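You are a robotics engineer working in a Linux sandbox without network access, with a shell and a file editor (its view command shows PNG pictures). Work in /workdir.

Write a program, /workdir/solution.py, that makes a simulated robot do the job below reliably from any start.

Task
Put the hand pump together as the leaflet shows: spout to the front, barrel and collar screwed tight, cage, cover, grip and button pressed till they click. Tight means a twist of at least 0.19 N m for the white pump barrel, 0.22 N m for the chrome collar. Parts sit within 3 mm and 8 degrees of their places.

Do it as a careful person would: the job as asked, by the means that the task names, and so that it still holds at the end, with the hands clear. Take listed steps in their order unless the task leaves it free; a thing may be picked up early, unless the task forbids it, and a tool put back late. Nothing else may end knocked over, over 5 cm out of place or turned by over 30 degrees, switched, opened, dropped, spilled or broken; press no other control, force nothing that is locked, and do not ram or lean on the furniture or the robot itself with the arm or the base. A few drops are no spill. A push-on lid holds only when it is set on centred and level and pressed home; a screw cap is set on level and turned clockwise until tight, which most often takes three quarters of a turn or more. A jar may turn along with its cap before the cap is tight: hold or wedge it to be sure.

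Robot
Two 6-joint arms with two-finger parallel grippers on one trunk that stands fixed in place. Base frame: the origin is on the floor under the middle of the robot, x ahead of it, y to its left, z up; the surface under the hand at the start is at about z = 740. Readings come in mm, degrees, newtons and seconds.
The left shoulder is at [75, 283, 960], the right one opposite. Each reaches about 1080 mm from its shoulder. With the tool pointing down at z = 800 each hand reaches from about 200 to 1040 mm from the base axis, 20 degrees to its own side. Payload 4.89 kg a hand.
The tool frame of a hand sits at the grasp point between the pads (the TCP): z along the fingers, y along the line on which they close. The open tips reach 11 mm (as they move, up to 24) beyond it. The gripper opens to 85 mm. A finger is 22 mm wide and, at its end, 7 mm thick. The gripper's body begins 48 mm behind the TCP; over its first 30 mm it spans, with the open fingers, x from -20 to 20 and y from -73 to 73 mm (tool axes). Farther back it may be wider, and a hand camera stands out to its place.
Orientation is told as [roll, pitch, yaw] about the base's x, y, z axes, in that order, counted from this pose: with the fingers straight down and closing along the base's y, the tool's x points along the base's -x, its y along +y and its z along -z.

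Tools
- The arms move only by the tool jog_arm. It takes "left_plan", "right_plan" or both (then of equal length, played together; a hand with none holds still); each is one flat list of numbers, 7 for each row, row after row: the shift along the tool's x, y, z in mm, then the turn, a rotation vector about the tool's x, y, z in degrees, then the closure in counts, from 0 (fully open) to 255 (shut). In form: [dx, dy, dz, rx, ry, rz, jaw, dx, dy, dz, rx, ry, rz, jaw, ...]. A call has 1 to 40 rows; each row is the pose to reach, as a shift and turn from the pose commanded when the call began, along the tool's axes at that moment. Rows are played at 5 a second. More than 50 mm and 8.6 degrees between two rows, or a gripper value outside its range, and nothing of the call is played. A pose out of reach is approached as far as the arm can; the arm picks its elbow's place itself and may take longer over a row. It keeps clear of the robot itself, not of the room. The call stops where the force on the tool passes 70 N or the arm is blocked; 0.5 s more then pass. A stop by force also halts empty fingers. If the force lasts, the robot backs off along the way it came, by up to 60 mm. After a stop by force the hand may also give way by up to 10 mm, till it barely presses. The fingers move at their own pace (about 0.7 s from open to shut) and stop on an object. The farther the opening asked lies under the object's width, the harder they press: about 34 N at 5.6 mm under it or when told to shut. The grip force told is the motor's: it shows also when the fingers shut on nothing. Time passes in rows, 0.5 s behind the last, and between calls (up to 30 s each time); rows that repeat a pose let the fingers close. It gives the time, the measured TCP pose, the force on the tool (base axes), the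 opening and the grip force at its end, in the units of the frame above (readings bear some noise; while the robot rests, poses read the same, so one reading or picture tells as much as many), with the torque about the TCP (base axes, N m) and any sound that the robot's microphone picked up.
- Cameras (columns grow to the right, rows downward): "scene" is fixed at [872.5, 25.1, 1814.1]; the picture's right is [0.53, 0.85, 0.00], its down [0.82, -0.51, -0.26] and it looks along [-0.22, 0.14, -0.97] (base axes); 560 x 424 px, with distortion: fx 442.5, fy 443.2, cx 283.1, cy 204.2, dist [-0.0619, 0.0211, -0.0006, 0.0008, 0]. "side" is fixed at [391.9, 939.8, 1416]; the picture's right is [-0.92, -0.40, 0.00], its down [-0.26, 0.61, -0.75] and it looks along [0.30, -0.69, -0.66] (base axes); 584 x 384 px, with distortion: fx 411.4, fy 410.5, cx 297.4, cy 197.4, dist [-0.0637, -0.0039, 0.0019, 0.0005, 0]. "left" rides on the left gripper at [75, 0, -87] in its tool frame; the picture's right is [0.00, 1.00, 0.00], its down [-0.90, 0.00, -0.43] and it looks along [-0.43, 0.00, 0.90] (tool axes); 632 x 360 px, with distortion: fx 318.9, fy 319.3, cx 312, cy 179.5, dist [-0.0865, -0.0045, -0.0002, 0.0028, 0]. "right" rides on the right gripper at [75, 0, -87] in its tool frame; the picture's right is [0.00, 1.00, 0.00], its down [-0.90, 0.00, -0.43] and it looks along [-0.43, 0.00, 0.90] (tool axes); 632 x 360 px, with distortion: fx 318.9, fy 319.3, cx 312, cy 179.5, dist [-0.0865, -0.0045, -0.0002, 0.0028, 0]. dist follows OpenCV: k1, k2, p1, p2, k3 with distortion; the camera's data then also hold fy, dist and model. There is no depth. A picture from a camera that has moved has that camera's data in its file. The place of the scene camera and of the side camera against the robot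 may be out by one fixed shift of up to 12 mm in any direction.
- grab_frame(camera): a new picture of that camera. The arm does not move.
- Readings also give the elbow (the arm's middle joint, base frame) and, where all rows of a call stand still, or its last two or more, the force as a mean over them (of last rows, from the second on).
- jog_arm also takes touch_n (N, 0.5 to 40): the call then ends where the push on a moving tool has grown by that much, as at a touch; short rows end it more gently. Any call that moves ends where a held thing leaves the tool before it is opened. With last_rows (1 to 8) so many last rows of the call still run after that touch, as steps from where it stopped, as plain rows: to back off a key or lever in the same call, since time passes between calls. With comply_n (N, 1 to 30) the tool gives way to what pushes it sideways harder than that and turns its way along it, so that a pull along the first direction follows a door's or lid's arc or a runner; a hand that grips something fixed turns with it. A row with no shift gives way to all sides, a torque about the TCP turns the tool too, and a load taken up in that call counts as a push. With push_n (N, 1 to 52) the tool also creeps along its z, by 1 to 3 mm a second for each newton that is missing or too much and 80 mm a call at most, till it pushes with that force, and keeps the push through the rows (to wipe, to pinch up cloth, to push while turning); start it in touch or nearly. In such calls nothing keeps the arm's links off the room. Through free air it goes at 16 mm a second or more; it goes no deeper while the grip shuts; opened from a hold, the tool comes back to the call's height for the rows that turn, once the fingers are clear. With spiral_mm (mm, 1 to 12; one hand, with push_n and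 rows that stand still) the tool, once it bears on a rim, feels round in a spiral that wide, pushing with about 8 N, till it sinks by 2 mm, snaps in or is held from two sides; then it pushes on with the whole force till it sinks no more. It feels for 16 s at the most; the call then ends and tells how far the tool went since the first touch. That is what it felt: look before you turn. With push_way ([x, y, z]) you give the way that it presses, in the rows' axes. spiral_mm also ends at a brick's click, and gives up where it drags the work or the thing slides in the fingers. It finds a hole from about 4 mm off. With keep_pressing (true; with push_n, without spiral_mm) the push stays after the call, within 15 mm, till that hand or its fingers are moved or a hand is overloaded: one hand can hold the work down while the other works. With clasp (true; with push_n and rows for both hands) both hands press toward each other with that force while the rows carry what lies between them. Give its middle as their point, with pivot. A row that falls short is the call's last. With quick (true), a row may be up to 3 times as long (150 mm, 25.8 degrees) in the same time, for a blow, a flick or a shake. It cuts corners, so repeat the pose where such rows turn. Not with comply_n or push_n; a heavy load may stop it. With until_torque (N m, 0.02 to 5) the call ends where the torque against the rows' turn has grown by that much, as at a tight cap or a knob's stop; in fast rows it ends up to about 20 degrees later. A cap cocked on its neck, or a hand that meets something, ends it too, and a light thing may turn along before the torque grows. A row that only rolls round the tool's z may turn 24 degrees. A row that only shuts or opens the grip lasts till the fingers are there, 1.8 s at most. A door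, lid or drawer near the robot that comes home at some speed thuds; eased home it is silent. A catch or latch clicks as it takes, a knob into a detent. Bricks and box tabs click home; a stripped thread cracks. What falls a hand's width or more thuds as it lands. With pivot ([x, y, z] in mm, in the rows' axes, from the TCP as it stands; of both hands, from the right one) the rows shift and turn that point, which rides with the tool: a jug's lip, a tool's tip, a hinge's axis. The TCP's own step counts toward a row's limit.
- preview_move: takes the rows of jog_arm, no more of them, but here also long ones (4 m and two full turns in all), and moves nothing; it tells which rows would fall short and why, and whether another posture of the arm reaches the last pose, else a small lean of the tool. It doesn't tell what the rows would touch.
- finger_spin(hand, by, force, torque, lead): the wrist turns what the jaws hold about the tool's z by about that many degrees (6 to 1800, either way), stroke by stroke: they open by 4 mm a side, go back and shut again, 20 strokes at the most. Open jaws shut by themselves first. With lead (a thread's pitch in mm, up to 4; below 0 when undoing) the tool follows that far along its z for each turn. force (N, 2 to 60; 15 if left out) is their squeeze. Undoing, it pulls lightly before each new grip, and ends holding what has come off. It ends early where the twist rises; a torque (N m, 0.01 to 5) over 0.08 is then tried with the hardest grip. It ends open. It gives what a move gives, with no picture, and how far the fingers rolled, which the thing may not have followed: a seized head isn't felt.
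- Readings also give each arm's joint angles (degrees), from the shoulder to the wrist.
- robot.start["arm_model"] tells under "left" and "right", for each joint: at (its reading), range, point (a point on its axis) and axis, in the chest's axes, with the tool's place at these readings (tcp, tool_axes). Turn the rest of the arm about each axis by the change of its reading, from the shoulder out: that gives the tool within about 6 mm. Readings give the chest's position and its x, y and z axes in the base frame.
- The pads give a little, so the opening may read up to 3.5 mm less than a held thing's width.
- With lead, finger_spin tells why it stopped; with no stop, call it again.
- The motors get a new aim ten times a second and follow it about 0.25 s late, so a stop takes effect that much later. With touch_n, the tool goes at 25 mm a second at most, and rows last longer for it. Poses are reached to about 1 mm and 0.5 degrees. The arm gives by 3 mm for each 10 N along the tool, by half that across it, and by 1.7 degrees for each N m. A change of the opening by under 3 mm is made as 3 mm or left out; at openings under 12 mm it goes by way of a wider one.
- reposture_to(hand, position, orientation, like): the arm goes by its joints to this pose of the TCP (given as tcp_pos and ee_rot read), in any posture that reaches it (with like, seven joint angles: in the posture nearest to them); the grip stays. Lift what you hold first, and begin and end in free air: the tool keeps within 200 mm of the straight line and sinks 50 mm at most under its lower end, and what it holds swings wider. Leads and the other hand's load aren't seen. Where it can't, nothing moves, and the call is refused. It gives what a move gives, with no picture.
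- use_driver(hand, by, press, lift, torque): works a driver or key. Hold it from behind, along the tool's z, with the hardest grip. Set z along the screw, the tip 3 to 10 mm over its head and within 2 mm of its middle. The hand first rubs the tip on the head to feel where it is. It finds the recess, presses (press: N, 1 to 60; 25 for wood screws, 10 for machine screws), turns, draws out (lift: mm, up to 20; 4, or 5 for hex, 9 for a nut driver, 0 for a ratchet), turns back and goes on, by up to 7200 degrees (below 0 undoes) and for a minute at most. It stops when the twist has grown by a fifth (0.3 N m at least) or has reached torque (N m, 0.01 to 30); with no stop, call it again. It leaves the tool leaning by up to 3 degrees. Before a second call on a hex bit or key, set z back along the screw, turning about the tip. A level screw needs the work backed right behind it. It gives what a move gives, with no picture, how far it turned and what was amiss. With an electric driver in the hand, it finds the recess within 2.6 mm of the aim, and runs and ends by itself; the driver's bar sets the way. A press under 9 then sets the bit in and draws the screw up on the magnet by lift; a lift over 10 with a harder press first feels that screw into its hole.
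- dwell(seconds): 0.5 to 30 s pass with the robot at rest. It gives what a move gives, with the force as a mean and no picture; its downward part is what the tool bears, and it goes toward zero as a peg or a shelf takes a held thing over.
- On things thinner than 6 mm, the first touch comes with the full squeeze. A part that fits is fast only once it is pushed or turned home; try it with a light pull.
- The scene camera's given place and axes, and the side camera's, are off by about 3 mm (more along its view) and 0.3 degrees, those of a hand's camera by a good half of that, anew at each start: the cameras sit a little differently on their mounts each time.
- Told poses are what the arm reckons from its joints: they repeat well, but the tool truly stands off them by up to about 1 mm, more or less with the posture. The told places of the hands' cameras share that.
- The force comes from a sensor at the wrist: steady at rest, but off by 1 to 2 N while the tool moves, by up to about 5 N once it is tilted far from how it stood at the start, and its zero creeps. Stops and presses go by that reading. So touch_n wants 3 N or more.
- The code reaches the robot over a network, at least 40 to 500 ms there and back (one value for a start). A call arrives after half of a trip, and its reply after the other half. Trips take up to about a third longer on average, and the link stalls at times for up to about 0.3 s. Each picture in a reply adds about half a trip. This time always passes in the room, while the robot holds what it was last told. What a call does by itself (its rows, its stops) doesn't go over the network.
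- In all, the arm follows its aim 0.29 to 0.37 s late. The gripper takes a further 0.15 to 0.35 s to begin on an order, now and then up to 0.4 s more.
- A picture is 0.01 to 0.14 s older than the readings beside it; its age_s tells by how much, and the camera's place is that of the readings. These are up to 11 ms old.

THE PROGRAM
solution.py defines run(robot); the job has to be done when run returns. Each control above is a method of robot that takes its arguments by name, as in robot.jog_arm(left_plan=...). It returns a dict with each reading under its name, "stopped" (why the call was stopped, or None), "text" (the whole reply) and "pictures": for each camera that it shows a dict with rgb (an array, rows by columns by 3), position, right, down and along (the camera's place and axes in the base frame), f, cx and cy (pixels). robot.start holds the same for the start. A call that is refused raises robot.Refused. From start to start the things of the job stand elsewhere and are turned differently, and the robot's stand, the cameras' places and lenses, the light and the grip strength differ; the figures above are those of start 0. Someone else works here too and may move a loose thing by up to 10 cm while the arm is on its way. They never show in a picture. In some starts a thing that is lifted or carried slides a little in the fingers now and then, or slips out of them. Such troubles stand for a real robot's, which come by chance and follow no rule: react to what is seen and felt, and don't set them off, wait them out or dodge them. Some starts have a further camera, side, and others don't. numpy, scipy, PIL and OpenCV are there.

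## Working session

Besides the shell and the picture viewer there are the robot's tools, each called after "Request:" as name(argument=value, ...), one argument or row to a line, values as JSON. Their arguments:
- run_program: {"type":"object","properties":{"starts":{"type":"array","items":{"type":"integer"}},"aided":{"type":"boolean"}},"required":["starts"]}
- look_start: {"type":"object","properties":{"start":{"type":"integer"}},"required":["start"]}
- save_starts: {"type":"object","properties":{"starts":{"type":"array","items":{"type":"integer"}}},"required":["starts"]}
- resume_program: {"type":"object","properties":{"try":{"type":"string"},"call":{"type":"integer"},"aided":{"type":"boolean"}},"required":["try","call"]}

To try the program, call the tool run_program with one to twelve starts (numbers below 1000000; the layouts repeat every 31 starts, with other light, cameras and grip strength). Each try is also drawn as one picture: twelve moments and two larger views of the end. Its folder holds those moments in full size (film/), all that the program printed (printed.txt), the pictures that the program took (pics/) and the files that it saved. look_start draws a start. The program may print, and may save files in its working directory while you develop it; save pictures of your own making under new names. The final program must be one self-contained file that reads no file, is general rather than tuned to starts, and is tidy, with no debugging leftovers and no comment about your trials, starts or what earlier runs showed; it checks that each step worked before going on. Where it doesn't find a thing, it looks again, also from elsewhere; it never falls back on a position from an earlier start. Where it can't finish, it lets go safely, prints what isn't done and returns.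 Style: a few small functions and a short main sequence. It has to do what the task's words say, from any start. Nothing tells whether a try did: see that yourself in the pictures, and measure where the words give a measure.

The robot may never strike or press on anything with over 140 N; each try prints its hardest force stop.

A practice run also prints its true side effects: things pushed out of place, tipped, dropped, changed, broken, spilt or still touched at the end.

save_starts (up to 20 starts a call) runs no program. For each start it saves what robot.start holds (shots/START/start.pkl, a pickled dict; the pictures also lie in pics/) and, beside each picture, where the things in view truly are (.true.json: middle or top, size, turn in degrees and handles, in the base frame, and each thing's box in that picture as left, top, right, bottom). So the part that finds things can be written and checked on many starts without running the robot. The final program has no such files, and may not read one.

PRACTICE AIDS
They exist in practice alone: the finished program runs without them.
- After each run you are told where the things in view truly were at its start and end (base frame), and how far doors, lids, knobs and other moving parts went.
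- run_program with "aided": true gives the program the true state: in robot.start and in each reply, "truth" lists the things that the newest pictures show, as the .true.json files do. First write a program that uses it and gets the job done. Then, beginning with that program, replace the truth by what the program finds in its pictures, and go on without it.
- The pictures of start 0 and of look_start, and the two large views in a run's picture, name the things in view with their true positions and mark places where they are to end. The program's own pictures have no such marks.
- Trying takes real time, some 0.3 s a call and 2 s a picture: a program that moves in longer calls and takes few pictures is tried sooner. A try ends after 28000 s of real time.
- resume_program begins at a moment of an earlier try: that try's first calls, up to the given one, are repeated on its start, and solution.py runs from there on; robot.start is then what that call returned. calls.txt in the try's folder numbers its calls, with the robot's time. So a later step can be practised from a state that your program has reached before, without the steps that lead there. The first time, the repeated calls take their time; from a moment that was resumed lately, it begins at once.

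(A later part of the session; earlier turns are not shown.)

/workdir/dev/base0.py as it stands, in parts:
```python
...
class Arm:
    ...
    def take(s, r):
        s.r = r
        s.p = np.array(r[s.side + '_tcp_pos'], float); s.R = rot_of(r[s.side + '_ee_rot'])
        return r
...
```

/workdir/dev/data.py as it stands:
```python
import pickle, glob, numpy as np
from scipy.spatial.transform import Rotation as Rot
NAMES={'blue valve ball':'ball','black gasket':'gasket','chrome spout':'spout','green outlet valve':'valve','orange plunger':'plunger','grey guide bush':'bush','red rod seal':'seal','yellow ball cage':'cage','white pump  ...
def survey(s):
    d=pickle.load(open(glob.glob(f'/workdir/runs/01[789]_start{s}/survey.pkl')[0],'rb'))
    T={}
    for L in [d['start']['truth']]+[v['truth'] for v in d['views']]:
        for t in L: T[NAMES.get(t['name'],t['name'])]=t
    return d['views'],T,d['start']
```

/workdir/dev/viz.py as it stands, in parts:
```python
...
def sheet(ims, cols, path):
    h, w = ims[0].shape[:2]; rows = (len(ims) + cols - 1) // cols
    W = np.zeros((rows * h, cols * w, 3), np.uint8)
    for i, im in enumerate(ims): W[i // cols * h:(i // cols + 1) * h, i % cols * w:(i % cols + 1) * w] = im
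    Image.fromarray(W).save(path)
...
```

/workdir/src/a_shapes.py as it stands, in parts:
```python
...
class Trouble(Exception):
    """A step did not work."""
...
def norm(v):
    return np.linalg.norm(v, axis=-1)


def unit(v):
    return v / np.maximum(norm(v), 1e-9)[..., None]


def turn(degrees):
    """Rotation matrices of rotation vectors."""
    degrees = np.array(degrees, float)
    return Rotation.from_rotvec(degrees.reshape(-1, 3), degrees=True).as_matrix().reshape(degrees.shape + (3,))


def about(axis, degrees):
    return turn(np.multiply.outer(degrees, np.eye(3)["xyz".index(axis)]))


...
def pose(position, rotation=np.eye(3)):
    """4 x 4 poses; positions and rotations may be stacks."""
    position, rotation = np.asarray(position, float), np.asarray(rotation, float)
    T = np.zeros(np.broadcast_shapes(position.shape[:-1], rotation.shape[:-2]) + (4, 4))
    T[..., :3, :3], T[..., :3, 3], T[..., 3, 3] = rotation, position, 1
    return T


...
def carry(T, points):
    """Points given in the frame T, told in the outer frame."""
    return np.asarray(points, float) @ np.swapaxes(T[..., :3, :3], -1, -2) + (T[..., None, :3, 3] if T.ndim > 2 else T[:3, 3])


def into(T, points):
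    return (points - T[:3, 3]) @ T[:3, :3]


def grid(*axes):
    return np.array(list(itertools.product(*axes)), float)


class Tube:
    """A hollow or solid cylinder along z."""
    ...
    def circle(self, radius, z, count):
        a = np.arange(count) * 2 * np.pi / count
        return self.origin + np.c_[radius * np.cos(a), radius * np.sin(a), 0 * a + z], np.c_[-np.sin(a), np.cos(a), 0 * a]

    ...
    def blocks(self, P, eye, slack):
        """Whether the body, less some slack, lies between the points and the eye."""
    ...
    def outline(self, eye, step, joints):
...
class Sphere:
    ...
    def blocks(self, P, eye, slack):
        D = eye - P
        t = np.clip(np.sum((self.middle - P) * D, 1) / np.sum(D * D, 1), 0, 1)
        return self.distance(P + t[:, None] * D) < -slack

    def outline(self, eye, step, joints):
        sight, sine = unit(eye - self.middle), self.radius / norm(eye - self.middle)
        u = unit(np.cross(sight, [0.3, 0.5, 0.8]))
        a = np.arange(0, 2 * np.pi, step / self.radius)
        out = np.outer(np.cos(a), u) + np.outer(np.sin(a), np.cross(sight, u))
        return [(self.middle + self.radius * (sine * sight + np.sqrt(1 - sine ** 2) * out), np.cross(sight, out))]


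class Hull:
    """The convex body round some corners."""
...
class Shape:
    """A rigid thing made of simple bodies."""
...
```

View /tmp/s.png

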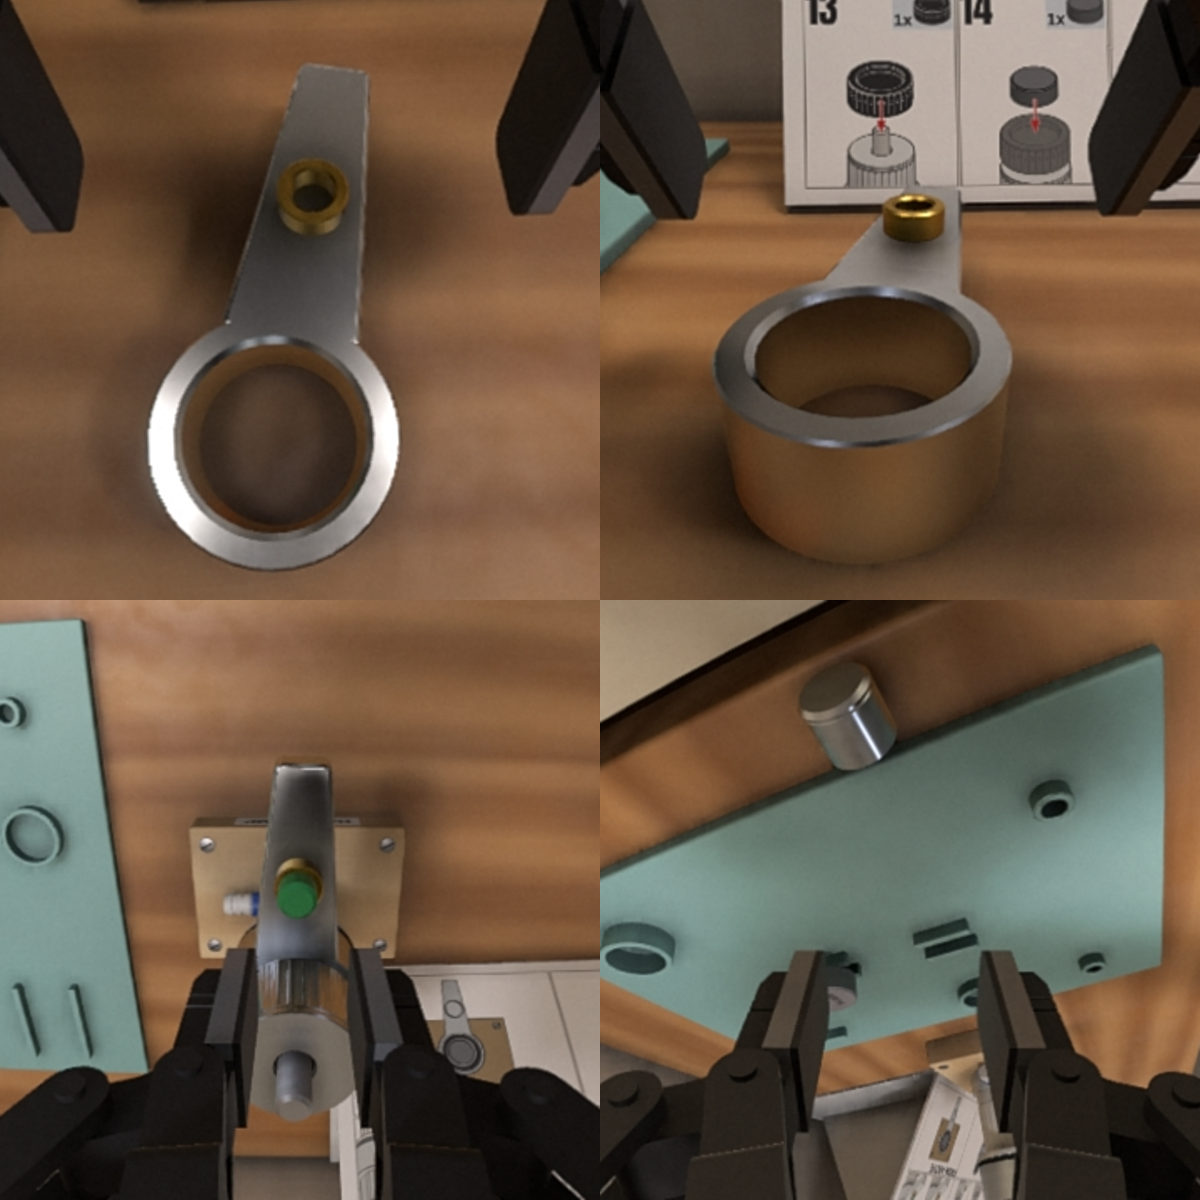

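```bash
cd /workdir/src; cat > b_models.py <<'E'


# ---------------------------------------------------------------- the things of the job

BOARD_COLOUR, WOOD, GREY, BLUE, GREEN, YELLOW, ORANGE, RED, UNSEEN = range(9)
HUES = np.array([(0, 0), (0.5, -0.29), (0.22, 0.03), (-0.1, 0.5), (-0.3, -0.4), (0.33, -0.75), (0.82, -0.66), (0.95, -0.08)])


class Part:
    """A pump part. Its frame has the origin at its foot and z up, as it sits in the pump.

    shade: how light it is beside the board (natural logarithm, least and most).
    hold: width, lowest and highest z of the stretch that the fingers take.
    seat: height of its foot over the table when it is home.
    """

    def __init__(self, name, colour, shade, hold, seat, *bodies):
        self.name, self.colour, self.shade, self.seat = name, colour, shade, seat
        self.width, self.low, self.high = hold
        self.shape = Shape(*bodies)
        self.coloured = Shape(*bodies[:1]) if colour == ORANGE else self.shape


ANY, BLACK, MATT, WHITE, CHROME = (-3, 3), (-3, -0.55), (-0.5, 0.25), (0.0, 3), (-0.5, 3)
SPOUT_SEAT = 55.0
BALL = Part("ball", BLUE, ANY, (16, 5, 11), 61, Sphere(8))
CAGE = Part("cage", YELLOW, ANY, (26, 0, 22), 60, Tube(9.5, 13, 0, 19), Tube(0, 13, 19, 22))
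BARREL = Part("barrel", GREY, WHITE, (39.5, 47, 90), 50, Tube(14.5, 20, 0, 40), Tube(14.5, 27, 40, 45), Tube(14.5, 20, 45, 90))
GASKET = Part("gasket", GREY, BLACK, (9.5, 0, 4), 95, Tube(20.7, 28, 0, 4))
SPOUT = Part("spout", GREY, CHROME, (56, 0, 28), 99, Tube(21.5, 28, 0, 28), Tube(5, 7.5, 28, 36, SPOUT_SEAT),
             Hull([(x, side * y, z) for x, y, low in ((23.5, 15, 0), (97, 8.5, 0)) for side in (-1, 1) for z in (low, 28)]))
PLUNGER = Part("plunger", ORANGE, ANY, (12, 12, 98), 82, Tube(0, 13.3, 0, 10), Tube(0, 6, 10, 98))
BUSH = Part("bush", GREY, MATT, (37, 6.5, 16), 133, Tube(6.6, 14.5, 0, 6.5), Tube(6.6, 18.5, 6.5, 16))
SEAL = Part("seal", RED, ANY, (25, 0, 5), 149, Tube(6.5, 12.5, 0, 5))
COLLAR = Part("collar", GREY, CHROME, (48, 0, 34), 127, Tube(20.5, 24, 0, 28), Tube(6.8, 24, 28, 34))
VALVE = Part("valve", GREEN, ANY, (13, 7, 18), 127, Tube(0, 4.3, 0, 7), Tube(0, 6.5, 7, 18))
COVER = Part("cover", GREY, CHROME, (24, 0, 23), 127, Tube(8, 12, 0, 20), Tube(0, 12, 20, 23))
GRIP = Part("grip", GREY, BLACK, (46.5, 0, 20), 168, Tube(6.3, 23.3, 0, 12), Tube(0, 23.3, 12, 15), Tube(16.5, 23.3, 15, 20))
BUTTON = Part("button", GREY, MATT, (32, 0, 14), 183, Tube(0, 16, 0, 14))
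PARTS = (BALL, CAGE, BARREL, GASKET, SPOUT, PLUNGER, BUSH, SEAL, COLLAR, VALVE, COVER, GRIP, BUTTON)

BLOCK = Shape(box((-42, 42), (-60, 60), (0, 20)))
NECK = Shape(Tube(0, 20, 40, 50), Tube(0, 14, 50, 60), Tube(6.2, 9, 60, 64))
NUT = Shape(Hull([(23.1 * np.cos(a), 23.1 * np.sin(a), z) for a in np.arange(6) * np.pi / 3 for z in (20, 40)]),
            box((-6, 6), (-41, -20), (26, 38)))
BASE = Shape(*BLOCK.bodies, *NUT.bodies, *NECK.bodies)

BOARD = Shape(box((-150, 150), (-125, 125), (0, 8)))
NESTS = [(Shape(Tube(inner, outer, 8, top)), np.array([x, y, 0])) for x, y, inner, outer, top in
         ((-105, -80, 4.5, 8, 16), (-105, 80, 4.5, 8, 16), (-35, 80, 14, 17.5, 16), (100, -80, 13.5, 17.5, 20))]
NESTS += [(Shape(box(xs, (y - 2.5, y + 2.5), (8, 16))), np.zeros(3)) for xs, ys in
          (((-50, -20), (-9, 9)), ((20, 50), (-13, 2.5)), ((70, 130), (45, 85))) for y in ys]
LEAFLET = Shape(Hull([(x, y, z) for x, z in ((0, 0), (0, 4), (187, 265), (193, 261), (193, 0)) for y in (-210, 210)]))


def tip_reach(width):
    """How far the finger tips stand beyond the TCP."""
    return np.sqrt(57.5 ** 2 - (width / 2 - 5.5) ** 2) - 33.2


def fingers(width):
    """The fingers and their links in the tool frame."""
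    pad = [(11, 0, 0), (11, 7.5, 0), (11, 0, 38), (11, 7.5, 38)]
    back = [(11, 7, 8), (11, 11, 12), (14, 16, 32), (14, 2, 38), (14, 16, 52), (14, 2, 52)]
    link = [(19, 2, 40), (19, 16, 38), (14, 31, 47), (19, 31, 90), (19, 10 - width / 2, 90)]
    return Shape(*[Hull([(i * x, side * (width / 2 + y), tip_reach(width) - behind) for x, y, behind in piece for i in (-1, 1)])
                   for piece in (pad, back, link) for side in (-1, 1)])
E
cat > c_vision.py <<'E'


# ---------------------------------------------------------------- pictures

CAMERA = pose([75, 0, -87], np.array([[0, 1, 0], [-0.9027, 0, -0.4303], [-0.4303, 0, 0.9027]]).T)


def sample(image, uv, how=cv2.INTER_LINEAR, outside=0):
    flat = np.ascontiguousarray(uv, np.float32).reshape(-1, 2)
    rows = np.resize(flat, (len(flat) // 1024 + 1, 1024, 2))
    out = cv2.remap(image, rows, None, how, borderMode=cv2.BORDER_CONSTANT, borderValue=outside)
    return out.reshape((-1,) + image.shape[2:])[:len(flat)].reshape(uv.shape[:-1] + image.shape[2:])


class Camera:
    """A hand camera: its place on the tool, and the hue in which it shows the board."""

    def __init__(self):
        self.mount, self.tint = CAMERA, np.zeros(2)

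    def balance(self, views):
        hues = np.vstack([view.hue[::4, ::4][view.free[::4, ::4]] for view in views])
        self.tint = np.median(hues[hues[:, 0] - hues[:, 1] > 0.55], 0) - HUES[WOOD]
        for spread in (0.15, 0.08):
            near = hues[norm(hues - self.tint) < spread]
            self.tint = np.median(near, 0) if len(near) > 500 else self.tint
        for view in views:
            view.label()


class View:
    """A picture of a hand camera, with the pose of the tool and the fingers' opening."""

    def __init__(self, picture, camera, tool, width):
        self.camera, self.tool, self.fingers = camera, tool, fingers(width)
        self.focal, self.centre = np.array([picture["f"], picture["fy"]]), np.array([picture["cx"], picture["cy"]])
        self.lens = picture["dist"]
        rgb = cv2.GaussianBlur(picture["rgb"].astype(np.float32), (0, 0), 0.7)
        self.tones, logs = np.sqrt(rgb / 255 + 0.01), np.log(rgb + 4)
        self.hue, self.light = logs[..., ::2] - logs[..., 1:2], logs[..., 1].copy()
        self.free = ~self.cover(self.fingers, tool, 2)
        self.label()

    @property
    def frame(self):
        return self.tool @ self.camera.mount

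    def label(self):
        self.labels = np.argmin([norm(self.hue - self.camera.tint - hue) for hue in HUES], 0).astype(np.uint8)
        self.seen = np.where(self.free, self.labels, UNSEEN).astype(np.uint8)

    def bend(self, xy):
        k1, k2, p1, p2 = self.lens[:4]
        x, y = xy[..., 0], xy[..., 1]
        r2 = np.minimum(x * x + y * y, 2.5)
        s = 1 + (k1 + k2 * r2) * r2 + 2 * (p1 * y + p2 * x)
        return np.stack([x * s + p2 * r2, y * s + p1 * r2], -1)

    def project(self, points):
        Q = into(self.frame, points)
        return self.bend(Q[..., :2] / np.maximum(Q[..., 2:], 1)) * self.focal + self.centre

    def meet(self, uv, height):
        """Where the sight lines through some pixels meet a level plane."""
        xy = bent = (np.asarray(uv, float) - self.centre) / self.focal
        for _ in range(8):
            xy = xy + bent - self.bend(xy)
        way, eye = np.c_[xy, np.ones(len(xy))] @ self.frame[:3, :3].T, self.frame[:3, 3]
        return eye + way * (height - eye[2]) / np.minimum(way[:, 2:], -1e-3)

    def cover(self, shape, T, grow):
        """The pixels that a shape takes up."""
        mask = np.zeros(self.light.shape, np.uint8)
        for body in shape.bodies:
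            ends, t = carry(T, body.corners), np.linspace(0, 1, 6)[:, None, None, None]
            points = (ends[:, None] * t + ends[None] * (1 - t)).reshape(-1, 3)
            points = points[into(self.frame, points)[:, 2] > 15]
            if len(points):
                cv2.fillConvexPoly(mask, cv2.convexHull(self.project(points).round().clip(-2e3, 2e3).astype(np.int32)), 1)
        return cv2.dilate(mask, np.ones((2 * grow + 1, 2 * grow + 1))) > 0

    def colours(self, points):
        return sample(self.seen, self.project(points), cv2.INTER_NEAREST, UNSEEN)

    def scale(self, point):
        """Millimetres to a pixel at a point."""
        return norm(point - self.frame[:3, 3]) / self.focal[0]

    def edges(self, shape, T, reach, hiding):
        """Looks across the shape's outline for edges: points, normals, offsets (pixels) and strengths."""
        eye, middle = self.frame[:3, 3], carry(T, shape.middle)
        P, along = shape.outline(into(T, eye), max(2.2 * self.scale(middle), shape.radius / 25))
        P, along = carry(T, P), along @ T[:3, :3].T
        uv = self.project(P)
        shows = np.all((uv > reach + 2) & (uv < np.array(self.light.shape[::-1]) - reach - 3), 1)
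        for other, where in hiding:
            shows &= ~other.blocks(into(where, P), into(where, eye))
        if not self.clear(uv[shows]):
            shows &= ~self.fingers.blocks(into(self.tool, P), into(self.tool, eye), -0.5)
        P, uv = P[shows], uv[shows]
        normal = unit(self.project(P + 0.1 * along[shows]) - uv)[:, ::-1] * [1, -1]
        steps = np.arange(-reach - 1, reach + 1.01, 0.5)
        tones = sample(self.tones, uv[:, None] + steps[:, None] * normal[:, None])
        rise = norm(tones[:, 2:] - tones[:, :-2])
        peaks = rise[:, 1:-1] * (rise[:, 1:-1] >= np.maximum(rise[:, 2:], rise[:, :-2]))
        k = np.argmax(np.sqrt(peaks) * np.exp(-0.7 * (steps[2:-2] / reach) ** 2), 1)
        before, at, after = (rise[np.arange(len(k)), k + i] for i in range(3))
        offset = steps[k + 2] + (0.25 * (after - before) / np.maximum(2 * at - before - after, 1e-6)).clip(-0.5, 0.5)
        strength = peaks[np.arange(len(k)), k] ** 2
        return P, normal, offset, strength / (strength + 0.02 ** 2)

    def clear(self, uv):
        return not len(uv) or self.free[uv[:, 1].astype(int), uv[:, 0].astype(int)].all()

    def sensitivity(self, P, normal):
        """Pixels along the normal for each millimetre that the points shift."""
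        uv = self.project(P)
        return np.stack([np.sum((self.project(P + 0.1 * axis) - uv) * normal, 1) for axis in np.eye(3)], 1) * 10


def nudge(T, step, pivot):
    """A pose after a small shift (mm) and turn (degrees) about a pivot."""
    R = turn(step[3:])
    return pose(pivot + step[:3] - R @ pivot, R) @ T


def edge_equations(view, shape, T, reach, hiding=()):
    """Weighted rows that tie a shift and turn of the shape to the edges in a view."""
    P, normal, offset, strength = view.edges(shape, T, reach, hiding)
    J = view.sensitivity(P, normal)
    weight = 0.5 * np.sqrt(strength / (1 + (2.5 * offset / reach) ** 2))
    return P, J * weight[:, None], offset * weight


def fit(shape, T, views, spread, reaches=(5, 4, 3, 2, 2), axes=np.eye(3), hiding=()):
    """Moves a shape onto the pictures' edges; spread is how far it may shift and turn along the axes."""
    prior = np.kron(np.eye(2), axes.T) / np.array(spread, float)[:, None]
    moved = np.zeros(6)
    for reach in reaches:
        pivot, rows, wanted = carry(T, shape.middle), [prior], [-prior @ moved]
        for view in views:
            P, J, offset = edge_equations(view, shape, T, reach, hiding)
            rows.append(np.c_[J, np.radians(np.cross(P - pivot, J))])
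            wanted.append(offset)
        step = np.linalg.lstsq(np.vstack(rows), np.concatenate(wanted), rcond=None)[0]
        T, moved = nudge(T, step, pivot), moved + step
    return T


def edge_support(shape, T, views, hiding=()):
    """The share of the outline that lies on edges of the pictures."""
    found = [view.edges(shape, T, 2, hiding)[2:] for view in views]
    hits = np.concatenate([strength * np.exp(-(offset / 1.2) ** 2) for offset, strength in found] + [np.zeros(10)])
    return hits.mean()
E
cat > ../dev/lib.py <<'E'
import sys,glob,pickle,time; sys.path[:0]=['/workdir/dev']
exec(''.join(open(f).read() for f in sorted(glob.glob('/workdir/src/[a-y]_*.py'))))
from PIL import Image
from viz import sheet
from data import survey as load_survey
np.set_printoptions(precision=2,suppress=True,linewidth=170)
def crop(view,rgb,target,half,px,items,hiding=()):
    uv=view.project(np.array([target],float))[0]; h=half/view.scale(np.array(target,float)); k=px/(2*h)
    M=np.array([[k,0,px/2-k*uv[0]],[0,k,px/2-k*uv[1]]]); im=cv2.warpAffine(rgb,M,(px,px),flags=cv2.INTER_CUBIC)
    for shape,T,col in items:
        P,_=shape.outline(into(T,view.frame[:3,3]),half/22)
        for u,v in view.project(carry(T,P))@M[:,:2].T+M[:,2]:
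            if abs(u)<3000 and abs(v)<3000: cv2.circle(im,(int(u*16),int(v*16)),14,col,-1,cv2.LINE_AA,4)
    return im
def told_tool(c): return pose(c['position'],np.c_[c['right'],c['down'],c['along']])@np.linalg.inv(CAMERA)
E
cat > /tmp/a.py <<'E'
import sys; sys.path[:0]=['/workdir/dev']
from lib import *
F=pickle.load(open('/workdir/runs/005_start0/fingers.pkl','rb')); cam=Camera(); ims=[]
for c,p,R,w in [F[i] for i in (0,2,4,7)]:
    v=View(c,cam,pose(p,R),w); im=np.clip((c['rgb']/255.)**.5*255,0,255).astype(np.uint8); im=cv2.resize(im,None,fx=1.4,fy=1.4,interpolation=cv2.INTER_CUBIC)
    P,_=v.fingers.outline(CAMERA[:3,3],1.)
    for u,vv in (v.project(carry(v.tool,P))+.5)*1.4-.5:
        if abs(u)<3000 and abs(vv)<3000: cv2.circle(im,(int(u*16),int(vv*16)),12,(0,255,255),-1,cv2.LINE_AA,4)
    ims.append(im[230:])
sheet(ims,2,'/tmp/s.png')
E
python3 /tmp/a.py
```

```text
(no output)
```

View /tmp/s.png

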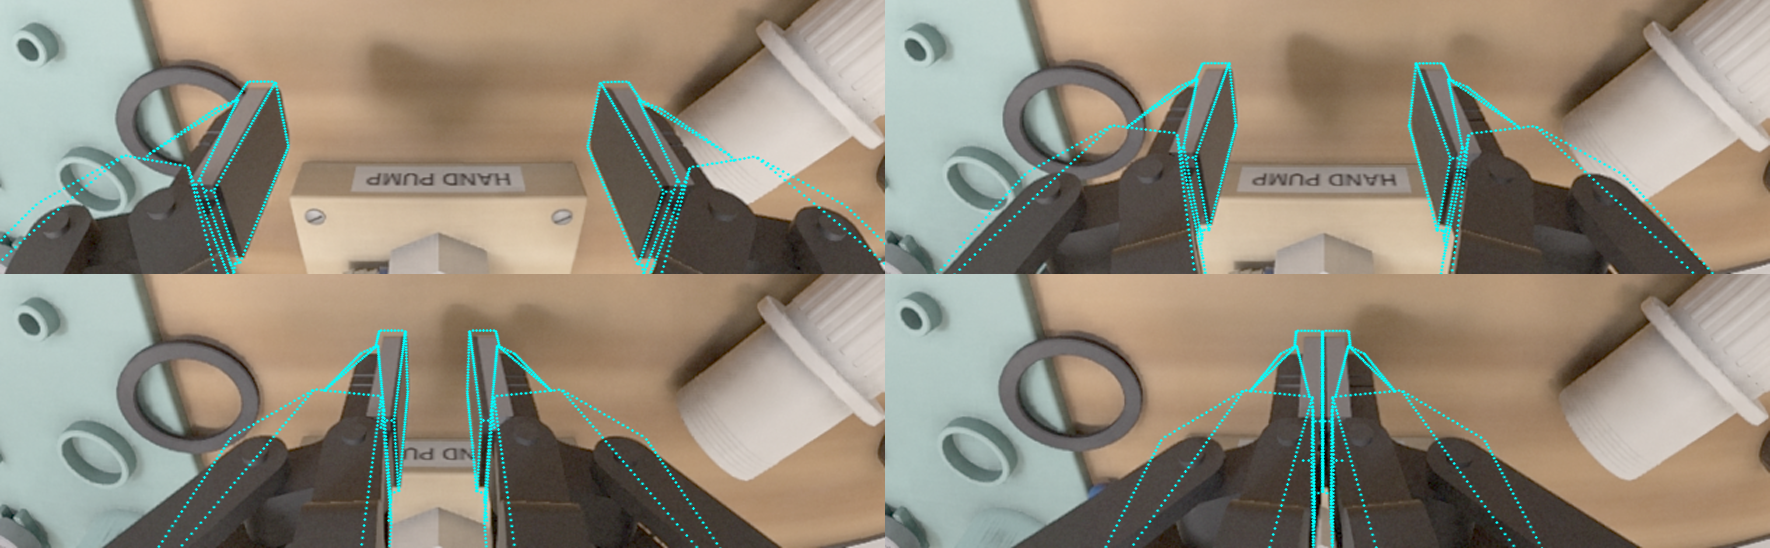

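```bash
cd /workdir/src; python3 - <<'E'
s=open('b_models.py').read()
s=s.replace("back = [(11, 7, 8), (11, 11, 12), (14, 16, 32), (14, 2, 38), (14, 16, 52), (14, 2, 52)]","back = [(8, 7, 6), (8, 10.5, 14), (8, 7, 38), (8, 13, 38)]")
s=s.replace("link = [(19, 2, 40), (19, 16, 38), (14, 31, 47), (19, 31, 90), (19, 10 - width / 2, 90)]","link = [(19.5, 1, 39), (19.5, 12, 39), (14, 29, 46), (14, 31, 55), (19.5, 31, 90), (19.5, 7 - width / 2, 90)]")
open('b_models.py','w').write(s)
E
cat > d_find.py <<'E'


# ---------------------------------------------------------------- finding things

CELL = 2.0
AREA = np.stack(np.meshgrid(np.arange(480, 1200, CELL), np.arange(-420, 820, CELL), indexing="ij"), -1)


def share(views, points, colours):
    """The share of the views that show one of the colours at each point, and how many show the point."""
    labels = np.array([view.colours(points) for view in views])
    seen = np.sum(labels != UNSEEN, 0)
    return np.sum(np.isin(labels, colours), 0) / np.maximum(seen, 1), seen


def level(xy, z):
    return np.concatenate([xy, np.broadcast_to(z, xy.shape[:-1])[..., None]], -1)


def patches(mask, least):
    """The cells of each connected patch of a map, largest first."""
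    count, index = cv2.connectedComponents(mask.astype(np.uint8))
    sizes = np.bincount(index.ravel())
    return [index == i for i in np.argsort(-sizes) if i and sizes[i] * CELL ** 2 >= least]


def opened(mask, cells):
    return cv2.morphologyEx(mask.astype(np.uint8), cv2.MORPH_OPEN, np.ones((cells, cells))) > 0


def rectangle(cells):
    """The pose (on the table) and half sizes of the rectangle round some cells of the map."""
    middle, size, yaw = cv2.minAreaRect(AREA[cells].astype(np.float32))
    quarters = round(yaw / 90)
    return pose([*middle, TABLE], about("z", yaw - 90 * quarters)), np.roll(size, quarters) / 2


def find_boards(views):
    """The pose of the draining board, and the rectangles of the other boards."""
    teal = share(views, level(AREA, TABLE + 8), [BOARD_COLOUR])[0] > 0.6
    boards = sorted(map(rectangle, patches(opened(teal, 4), 6000)), key=lambda r: abs(r[0][1, 3]) - 2 * r[1].min())
    if not boards or boards[0][1].min() < 100:
        raise Trouble("the draining board is not in sight")
    return fit(BOARD, boards[0][0], views, (20, 20, 0.01, 0.01, 0.01, 5), (6, 4, 3, 2)), boards[1:]


def find_table(views):
    """The rectangle of the wooden table top."""
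    points, votes, seen = level(AREA, TABLE), 0, 0
    for view in views:
        uv = view.project(points)
        labels = sample(view.seen, uv, cv2.INTER_NEAREST, UNSEEN)
        wooden = norm(sample(view.hue, uv) - view.camera.tint - HUES[WOOD]) < 0.13
        votes, seen = votes + ((wooden & (labels != UNSEEN)) | (labels == BOARD_COLOUR)), seen + (labels != UNSEEN)
    top = cv2.morphologyEx(opened(votes > 0.6 * seen, 3).astype(np.uint8), cv2.MORPH_CLOSE, np.ones((3, 3)))
    return rectangle(patches(opened(top, 9), 1e4)[0])


def best_match(poses, inside, outside, views, colour):
    """How well each pose has the colour on its inside points and not on its outside points."""
    on, seen = share(views, carry(poses, np.vstack([inside, outside])), [colour])
    on, seen, n = on ** 2, seen > 0, len(inside)
    return on[:, :n].sum(1) / (seen[:, :n].sum(1) + 0.05 * n) - on[:, n:].sum(1) / (seen[:, n:].sum(1) + 1)


def find_leaflet(views):
    face = [(0.7 * z, y, z) for y in np.linspace(-205, 205, 9) for z in (8, 25, 60, 110)]
    front = [(x, y, 0) for y in np.linspace(-205, 205, 12) for x in (-4, -12)]
    sides = [(x, side * y, 0) for side in (-1, 1) for x in (4, 20) for y in (215, 225, 250)]
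    T = pose([870, 420, TABLE])
    for span, yaws in (((160, 260), [0]), ((12, 40), range(-8, 9, 2)), ((4, 8), (-1, 0, 1))):
        options = grid(np.linspace(-1, 1, 33) * span[0], np.linspace(-1, 1, 17) * span[1], yaws)
        poses = T @ pose(options * [1, 1, 0], about("z", options[:, 2]))
        T = poses[np.argmax(best_match(poses, face, front + sides, views, GREY))]
    return T


def spots(views, colour, allowed):
    """Middles and areas of the patches of a colour that the views agree on, at the heights of the parts."""
    found = []
    for height in (4, 12, 20, 30, 42):
        on = np.zeros(allowed.shape)
        on[allowed] = share(views, level(AREA[allowed], TABLE + height), [colour])[0]
        found += [(AREA[cells].mean(0), cells.sum() * CELL ** 2) for cells in patches(opened(on > 0.7, 2), 40)]
    kept = []
    for middle, area in sorted(found, key=lambda spot: -spot[1]):
        if all(norm(middle - other) > 12 for other, _ in kept):
            kept.append((middle, area))
    return kept


def find_base(views, allowed):
    candidates = []
    top = [(r * np.cos(a), r * np.sin(a), z) for r, z in ((12, 60), (17, 50)) for a in range(6)]
    block = [(r * np.cos(a), r * np.sin(a), 20) for r in (27, 36) for a in range(6)]
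    for middle, area in spots(views, GREY, allowed):
        if area > 500:
            poses = pose(level(middle + grid(*[range(-12, 13, 2)] * 2), TABLE))
            start = poses[np.argmax(best_match(poses, top, block, views, GREY))]
            near = nearest(views, start[:3, 3])
            for yaw in (-5, 0, 5):
                T = fit(BASE, start @ pose([0, 0, 0], about("z", yaw)), near, (10, 10, 0.01, 0.01, 0.01, 10), (6, 4, 3, 2))
                candidates.append((edge_support(BLOCK, T, near) + edge_support(NECK, T, near), T))
    score, T = max(candidates, key=lambda c: c[0], default=(0, None))
    if score < 0.6:
        raise Trouble("the pump's base is not in sight")
    return T, sorted(round(c[0], 2) for c in candidates)[::-1]


def nearest(views, point, count=4):
    """The views that show the place round a point best."""
    around = point + grid((-20, 0, 20), (-20, 0, 20), (0, 20))
    worth = [np.mean(view.colours(around) != UNSEEN) ** 2 / view.scale(point) ** 2 for view in views]
    return [views[i] for i in np.argsort(worth)[::-1][:count] if worth[i] > 0]
E
cat >> ../dev/lib.py <<'E'
def survey_views(s):
    V,T,st=load_survey(s); cams={'left':Camera(),'right':Camera()}
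    views=[]
    for c in V:
        v=View(c,cams[c['side']],pose(c['p'],c['R']),c['w']); v.rgb=c['rgb']; v.side=c['side']; views.append(v)
    for side in cams: cams[side].balance([v for v in views if v.side==side])
    return views,T
def yaw_of(T): return np.degrees(np.arctan2(T[1,0],T[0,0]))
E
cat > /tmp/a.py <<'E'
import sys; sys.path[:0]=['/workdir/dev']
from lib import *
for s in range(int(sys.argv[1]),31,2):
    t0=time.time(); views,T=survey_views(s)
    board,others=find_boards(views); table,half=find_table(views); leaf=find_leaflet(views)
    for v in views: v.seen[v.cover(LEAFLET,leaf,4)]=UNSEEN
    allowed=np.all(abs(into(table,level(AREA,TABLE))[...,:2])<half,-1)
    base,sc=find_base(views,allowed)
    lt=T.get('leaflet'); lc=carry(leaf,[96.5,0,0])
    print(s,'board',board[:2,3]-T['board']['centre'][:2],round(yaw_of(board)-90-T['board']['yaw'],1),'leaf',np.r_[lc[:2]-lt['centre'][:2],yaw_of(leaf)-90-lt['yaw']].round(0) if lt else None,
      'table',np.r_[table[0,3]-half[0],2*half[0],table[1,3]-half[1],yaw_of(table)].round(0),'oth',[(o[0][1,3]-o[1][1]).round() for o in others],'base',(base[:2,3]-board[:2,3]).round(),round(yaw_of(base),1),sc[0],sc[3:4],round(time.time()-t0))
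E
export OMP_NUM_THREADS=1 OPENBLAS_NUM_THREADS=1; python3 /tmp/a.py 0 > /tmp/o0 2>&1 & python3 /tmp/a.py 1 > /tmp/o1 2>&1; wait; cat /tmp/o0 /tmp/o1 | sed 's/np.float64//g' | sort -n | cut -c1-230
```

```text
0 board [ 0.01 -0.04] -0.2 leaf [-0.  3.  1.] table [ 544.  394. -170.    0.] oth [(724.0)] base [  1. 235.] -0.0 1.42 [(0.37)] 7
1 board [-1.02  0.89] 0.2 leaf [-3.  3.  1.] table [ 593.  447. -222.    0.] oth [(677.0)] base [-64. 238.] 0.1 1.13 [(0.66)] 7
2 board [ 0.26 -1.44] -0.4 leaf [ 2. -6.  0.] table [ 593.  451. -324.    0.] oth [(578.0)] base [ 18. 243.] -0.0 0.95 [(0.38)] 5
3 board [-1.15 -1.26] -0.3 leaf [ -1. 238.  -9.] table [ 643.  395. -222.    0.] oth [(672.0)] base [-16. 210.] 0.2 1.34 [(0.59)] 6
4 board [ 0.28 -0.34] -0.1 leaf [-1.  1.  0.] table [ 594.  390. -170.    0.] oth [(720.0)] base [ 26. 200.] -0.1 1.14 [(0.33)] 5
5 board [-1.97 -1.43] 0.1 leaf [-3. -6.  1.] table [ 544.  446. -168.    0.] oth [(722.0)] base [  0. 234.] 0.0 1.18 [(0.3)] 6
6 board [0.69 0.88] 0.1 leaf [1. 5. 2.] table [ 643.  379. -221.    0.] oth [(674.0)] base [ 16. 244.] 0.3 1.33 [(0.61)] 6
7 board [-1.9  -0.41] -0.2 leaf [ 2. -6.  0.] table [ 544.  388. -326.    0.] oth [(570.0)] base [ 31. 238.] -0.6 1.13 [(0.59)] 6
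8 board [-1.45  0.13] -0.1 leaf [-2.  3.  1.] table [ 544.  390. -170.    0.] oth [(718.0)] base [ -0. 234.] -0.2 0.98 [(0.38)] 5
9 board [-1.55 -0.79] -0.1 leaf [-2.  0. -1.] table [ 594.  392. -220.    0.] oth [(674.0)] base [ -6. 228.] -0.4 1.07 [(0.42)] 5
10 board [ 0.21 -1.55] -0.3 leaf [0. 5. 2.] table [ 544.  450. -322.    0.] oth [(572.0)] base [-10. 217.] 0.1 1.23 [(1.23)] 7
11 board [-2.29 -1.11] 0.5 leaf [-0.  1.  1.] table [ 591.  396. -272.    0.] oth [(626.0)] base [ 10. 244.] 0.1 1.11 [(0.6)] 6
12 board [-1.49  0.81] 0.2 leaf [-2.  0.  0.] table [ 594.  388. -268.    0.] oth [(622.0)] base [ 27. 225.] -0.4 1.25 [(0.49)] 7
13 board [-3.05  0.39] 0.4 leaf [-2.  1.  1.] table [ 592.  392. -220.    0.] oth [(676.0)] base [ 18. 208.] 0.3 1.32 [(0.37)] 5
14 board [-0.5   0.44] 0.1 leaf [-1.  7.  1.] table [ 644.  384. -118.    0.] oth [] base [  0. 234.] 0.1 1.31 [(1.3)] 5
15 board [-0.06 -1.04] 0.3 leaf [-3.  0.  0.] table [ 594.  368. -276.    0.] oth [(620.0)] base [ -7. 241.] -0.3 1.03 [(0.41)] 5
16 board [-0.91 -1.44] -0.4 leaf [-2. -4.  0.] table [ 594.  394. -272.    0.] oth [(620.0)] base [ 15. 246.] 0.0 1.01 [(0.42)] 7
17 board [-0.49 -2.12] 0.1 leaf [-3. -1.  0.] table [ 544.  446. -222.    0.] oth [(674.0)] base [-80. 204.] 0.2 1.35 [(0.45)] 7
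18 board [-0.7   0.51] 0.1 leaf [-0.  2.  1.] table [ 592.  448. -327.    0.] oth [(576.0)] base [ -2. 231.] 0.1 0.78 [(0.37)] 6
19 board [ 1.05 -2.38] 0.1 leaf [4. 6. 1.] table [ 596.  396. -180.    0.] oth [(724.0)] base [  1. 235.] 0.1 0.99 [(0.38)] 5
20 board [-1.32  1.3 ] -0.2 leaf [-2.  4.  0.] table [ 544.  394. -120.    0.] oth [(770.0)] base [  1. 232.] -0.3 1.27 [(0.41)] 5
21 board [-2.76 -1.65] 0.1 leaf [-2. -5.  1.] table [ 542.  392. -174.    0.] oth [(724.0)] base [ -0. 235.] 0.0 1.2 [(0.29)] 5
22 board [-2.13 -2.44] -0.0 leaf [2. 1. 0.] table [ 591.  392. -322.    0.] oth [(578.0)] base [  2. 236.] -0.1 0.89 [(0.47)] 6
23 board [ 1.4  -0.62] -0.2 leaf [0. 2. 2.] table [ 547.  390. -120.   -0.] oth [(766.0)] base [ 26. 240.] 0.4 0.93 [(0.32)] 4
24 board [-1.52  0.39] 0.2 leaf [-2.  1.  1.] table [ 592.  390. -218.    0.] oth [(674.0)] base [ 27. 245.] 0.4 1.03 [(0.35)] 5
25 board [-1.58 -0.57] 0.0 leaf [-3. -3.  0.] table [ 542.  392. -320.    0.] oth [(576.0)] base [  6. 233.] 0.3 1.21 [(0.31)] 6
26 board [-2.25 -1.19] -0.1 leaf [-2.  4.  1.] table [ 592.  446. -124.    0.] oth [(776.0)] base [  0. 236.] -1.6 0.95 [(0.31)] 5
27 board [-0.05  0.23] 0.0 leaf [ 1. -1.  1.] table [ 595.  398. -268.    0.] oth [(624.0)] base [-40. 243.] 0.2 1.11 [(0.43)] 7
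28 board [-0.06  1.84] -0.1 leaf [-7. 58. -5.] table [ 594.  394. -118.    0.] oth [(772.0)] base [ -0. 233.] -0.1 1.31 [(0.36)] 5
29 board [0.49 0.16] -0.3 leaf [ 2. -4.  0.] table [ 592.  388. -270.    0.] oth [(618.0)] base [-15. 216.] -0.4 0.94 [(0.42)] 6
30 board [-1.2   0.13] -0.1 leaf [-0.  1.  1.] table [ 593.  392. -220.   -0.] oth [(674.0)] base [  1. 235.] -0.2 1.15 [(0.4)] 5
```

```bash
cd /workdir/dev; cat > /tmp/a.py <<'E'
import sys; sys.path[:0]=['/workdir/dev']
from lib import *
PAL=np.array([(0,128,128),(150,90,40),(200,200,200),(0,0,255),(0,200,0),(230,230,0),(255,140,0),(255,0,0),(0,0,0)],np.uint8)
ims=[]
for s in (3,14,28):
    views,T=survey_views(s); P=level(AREA,TABLE)
    L=np.array([v.colours(P) for v in views]); cnt=np.array([(L==k).sum(0) for k in range(8)]+[0.5+0*L[0]])
    ims.append(PAL[cnt.argmax(0)][::-1,::-1]); 
    rgb=np.array([sample(v.rgb,v.project(P)) for v in views]).astype(float); rgb[L==UNSEEN]=np.nan
    ims.append(np.nan_to_num(np.nanmedian(rgb,0)).astype(np.uint8)[::-1,::-1])
sheet(ims,2,'/tmp/s.png')
E
python3 /tmp/a.py 2>&1 | grep -v -i warn
```

```text
  ims.append(np.nan_to_num(np.nanmedian(rgb,0)).astype(np.uint8)[::-1,::-1])
```

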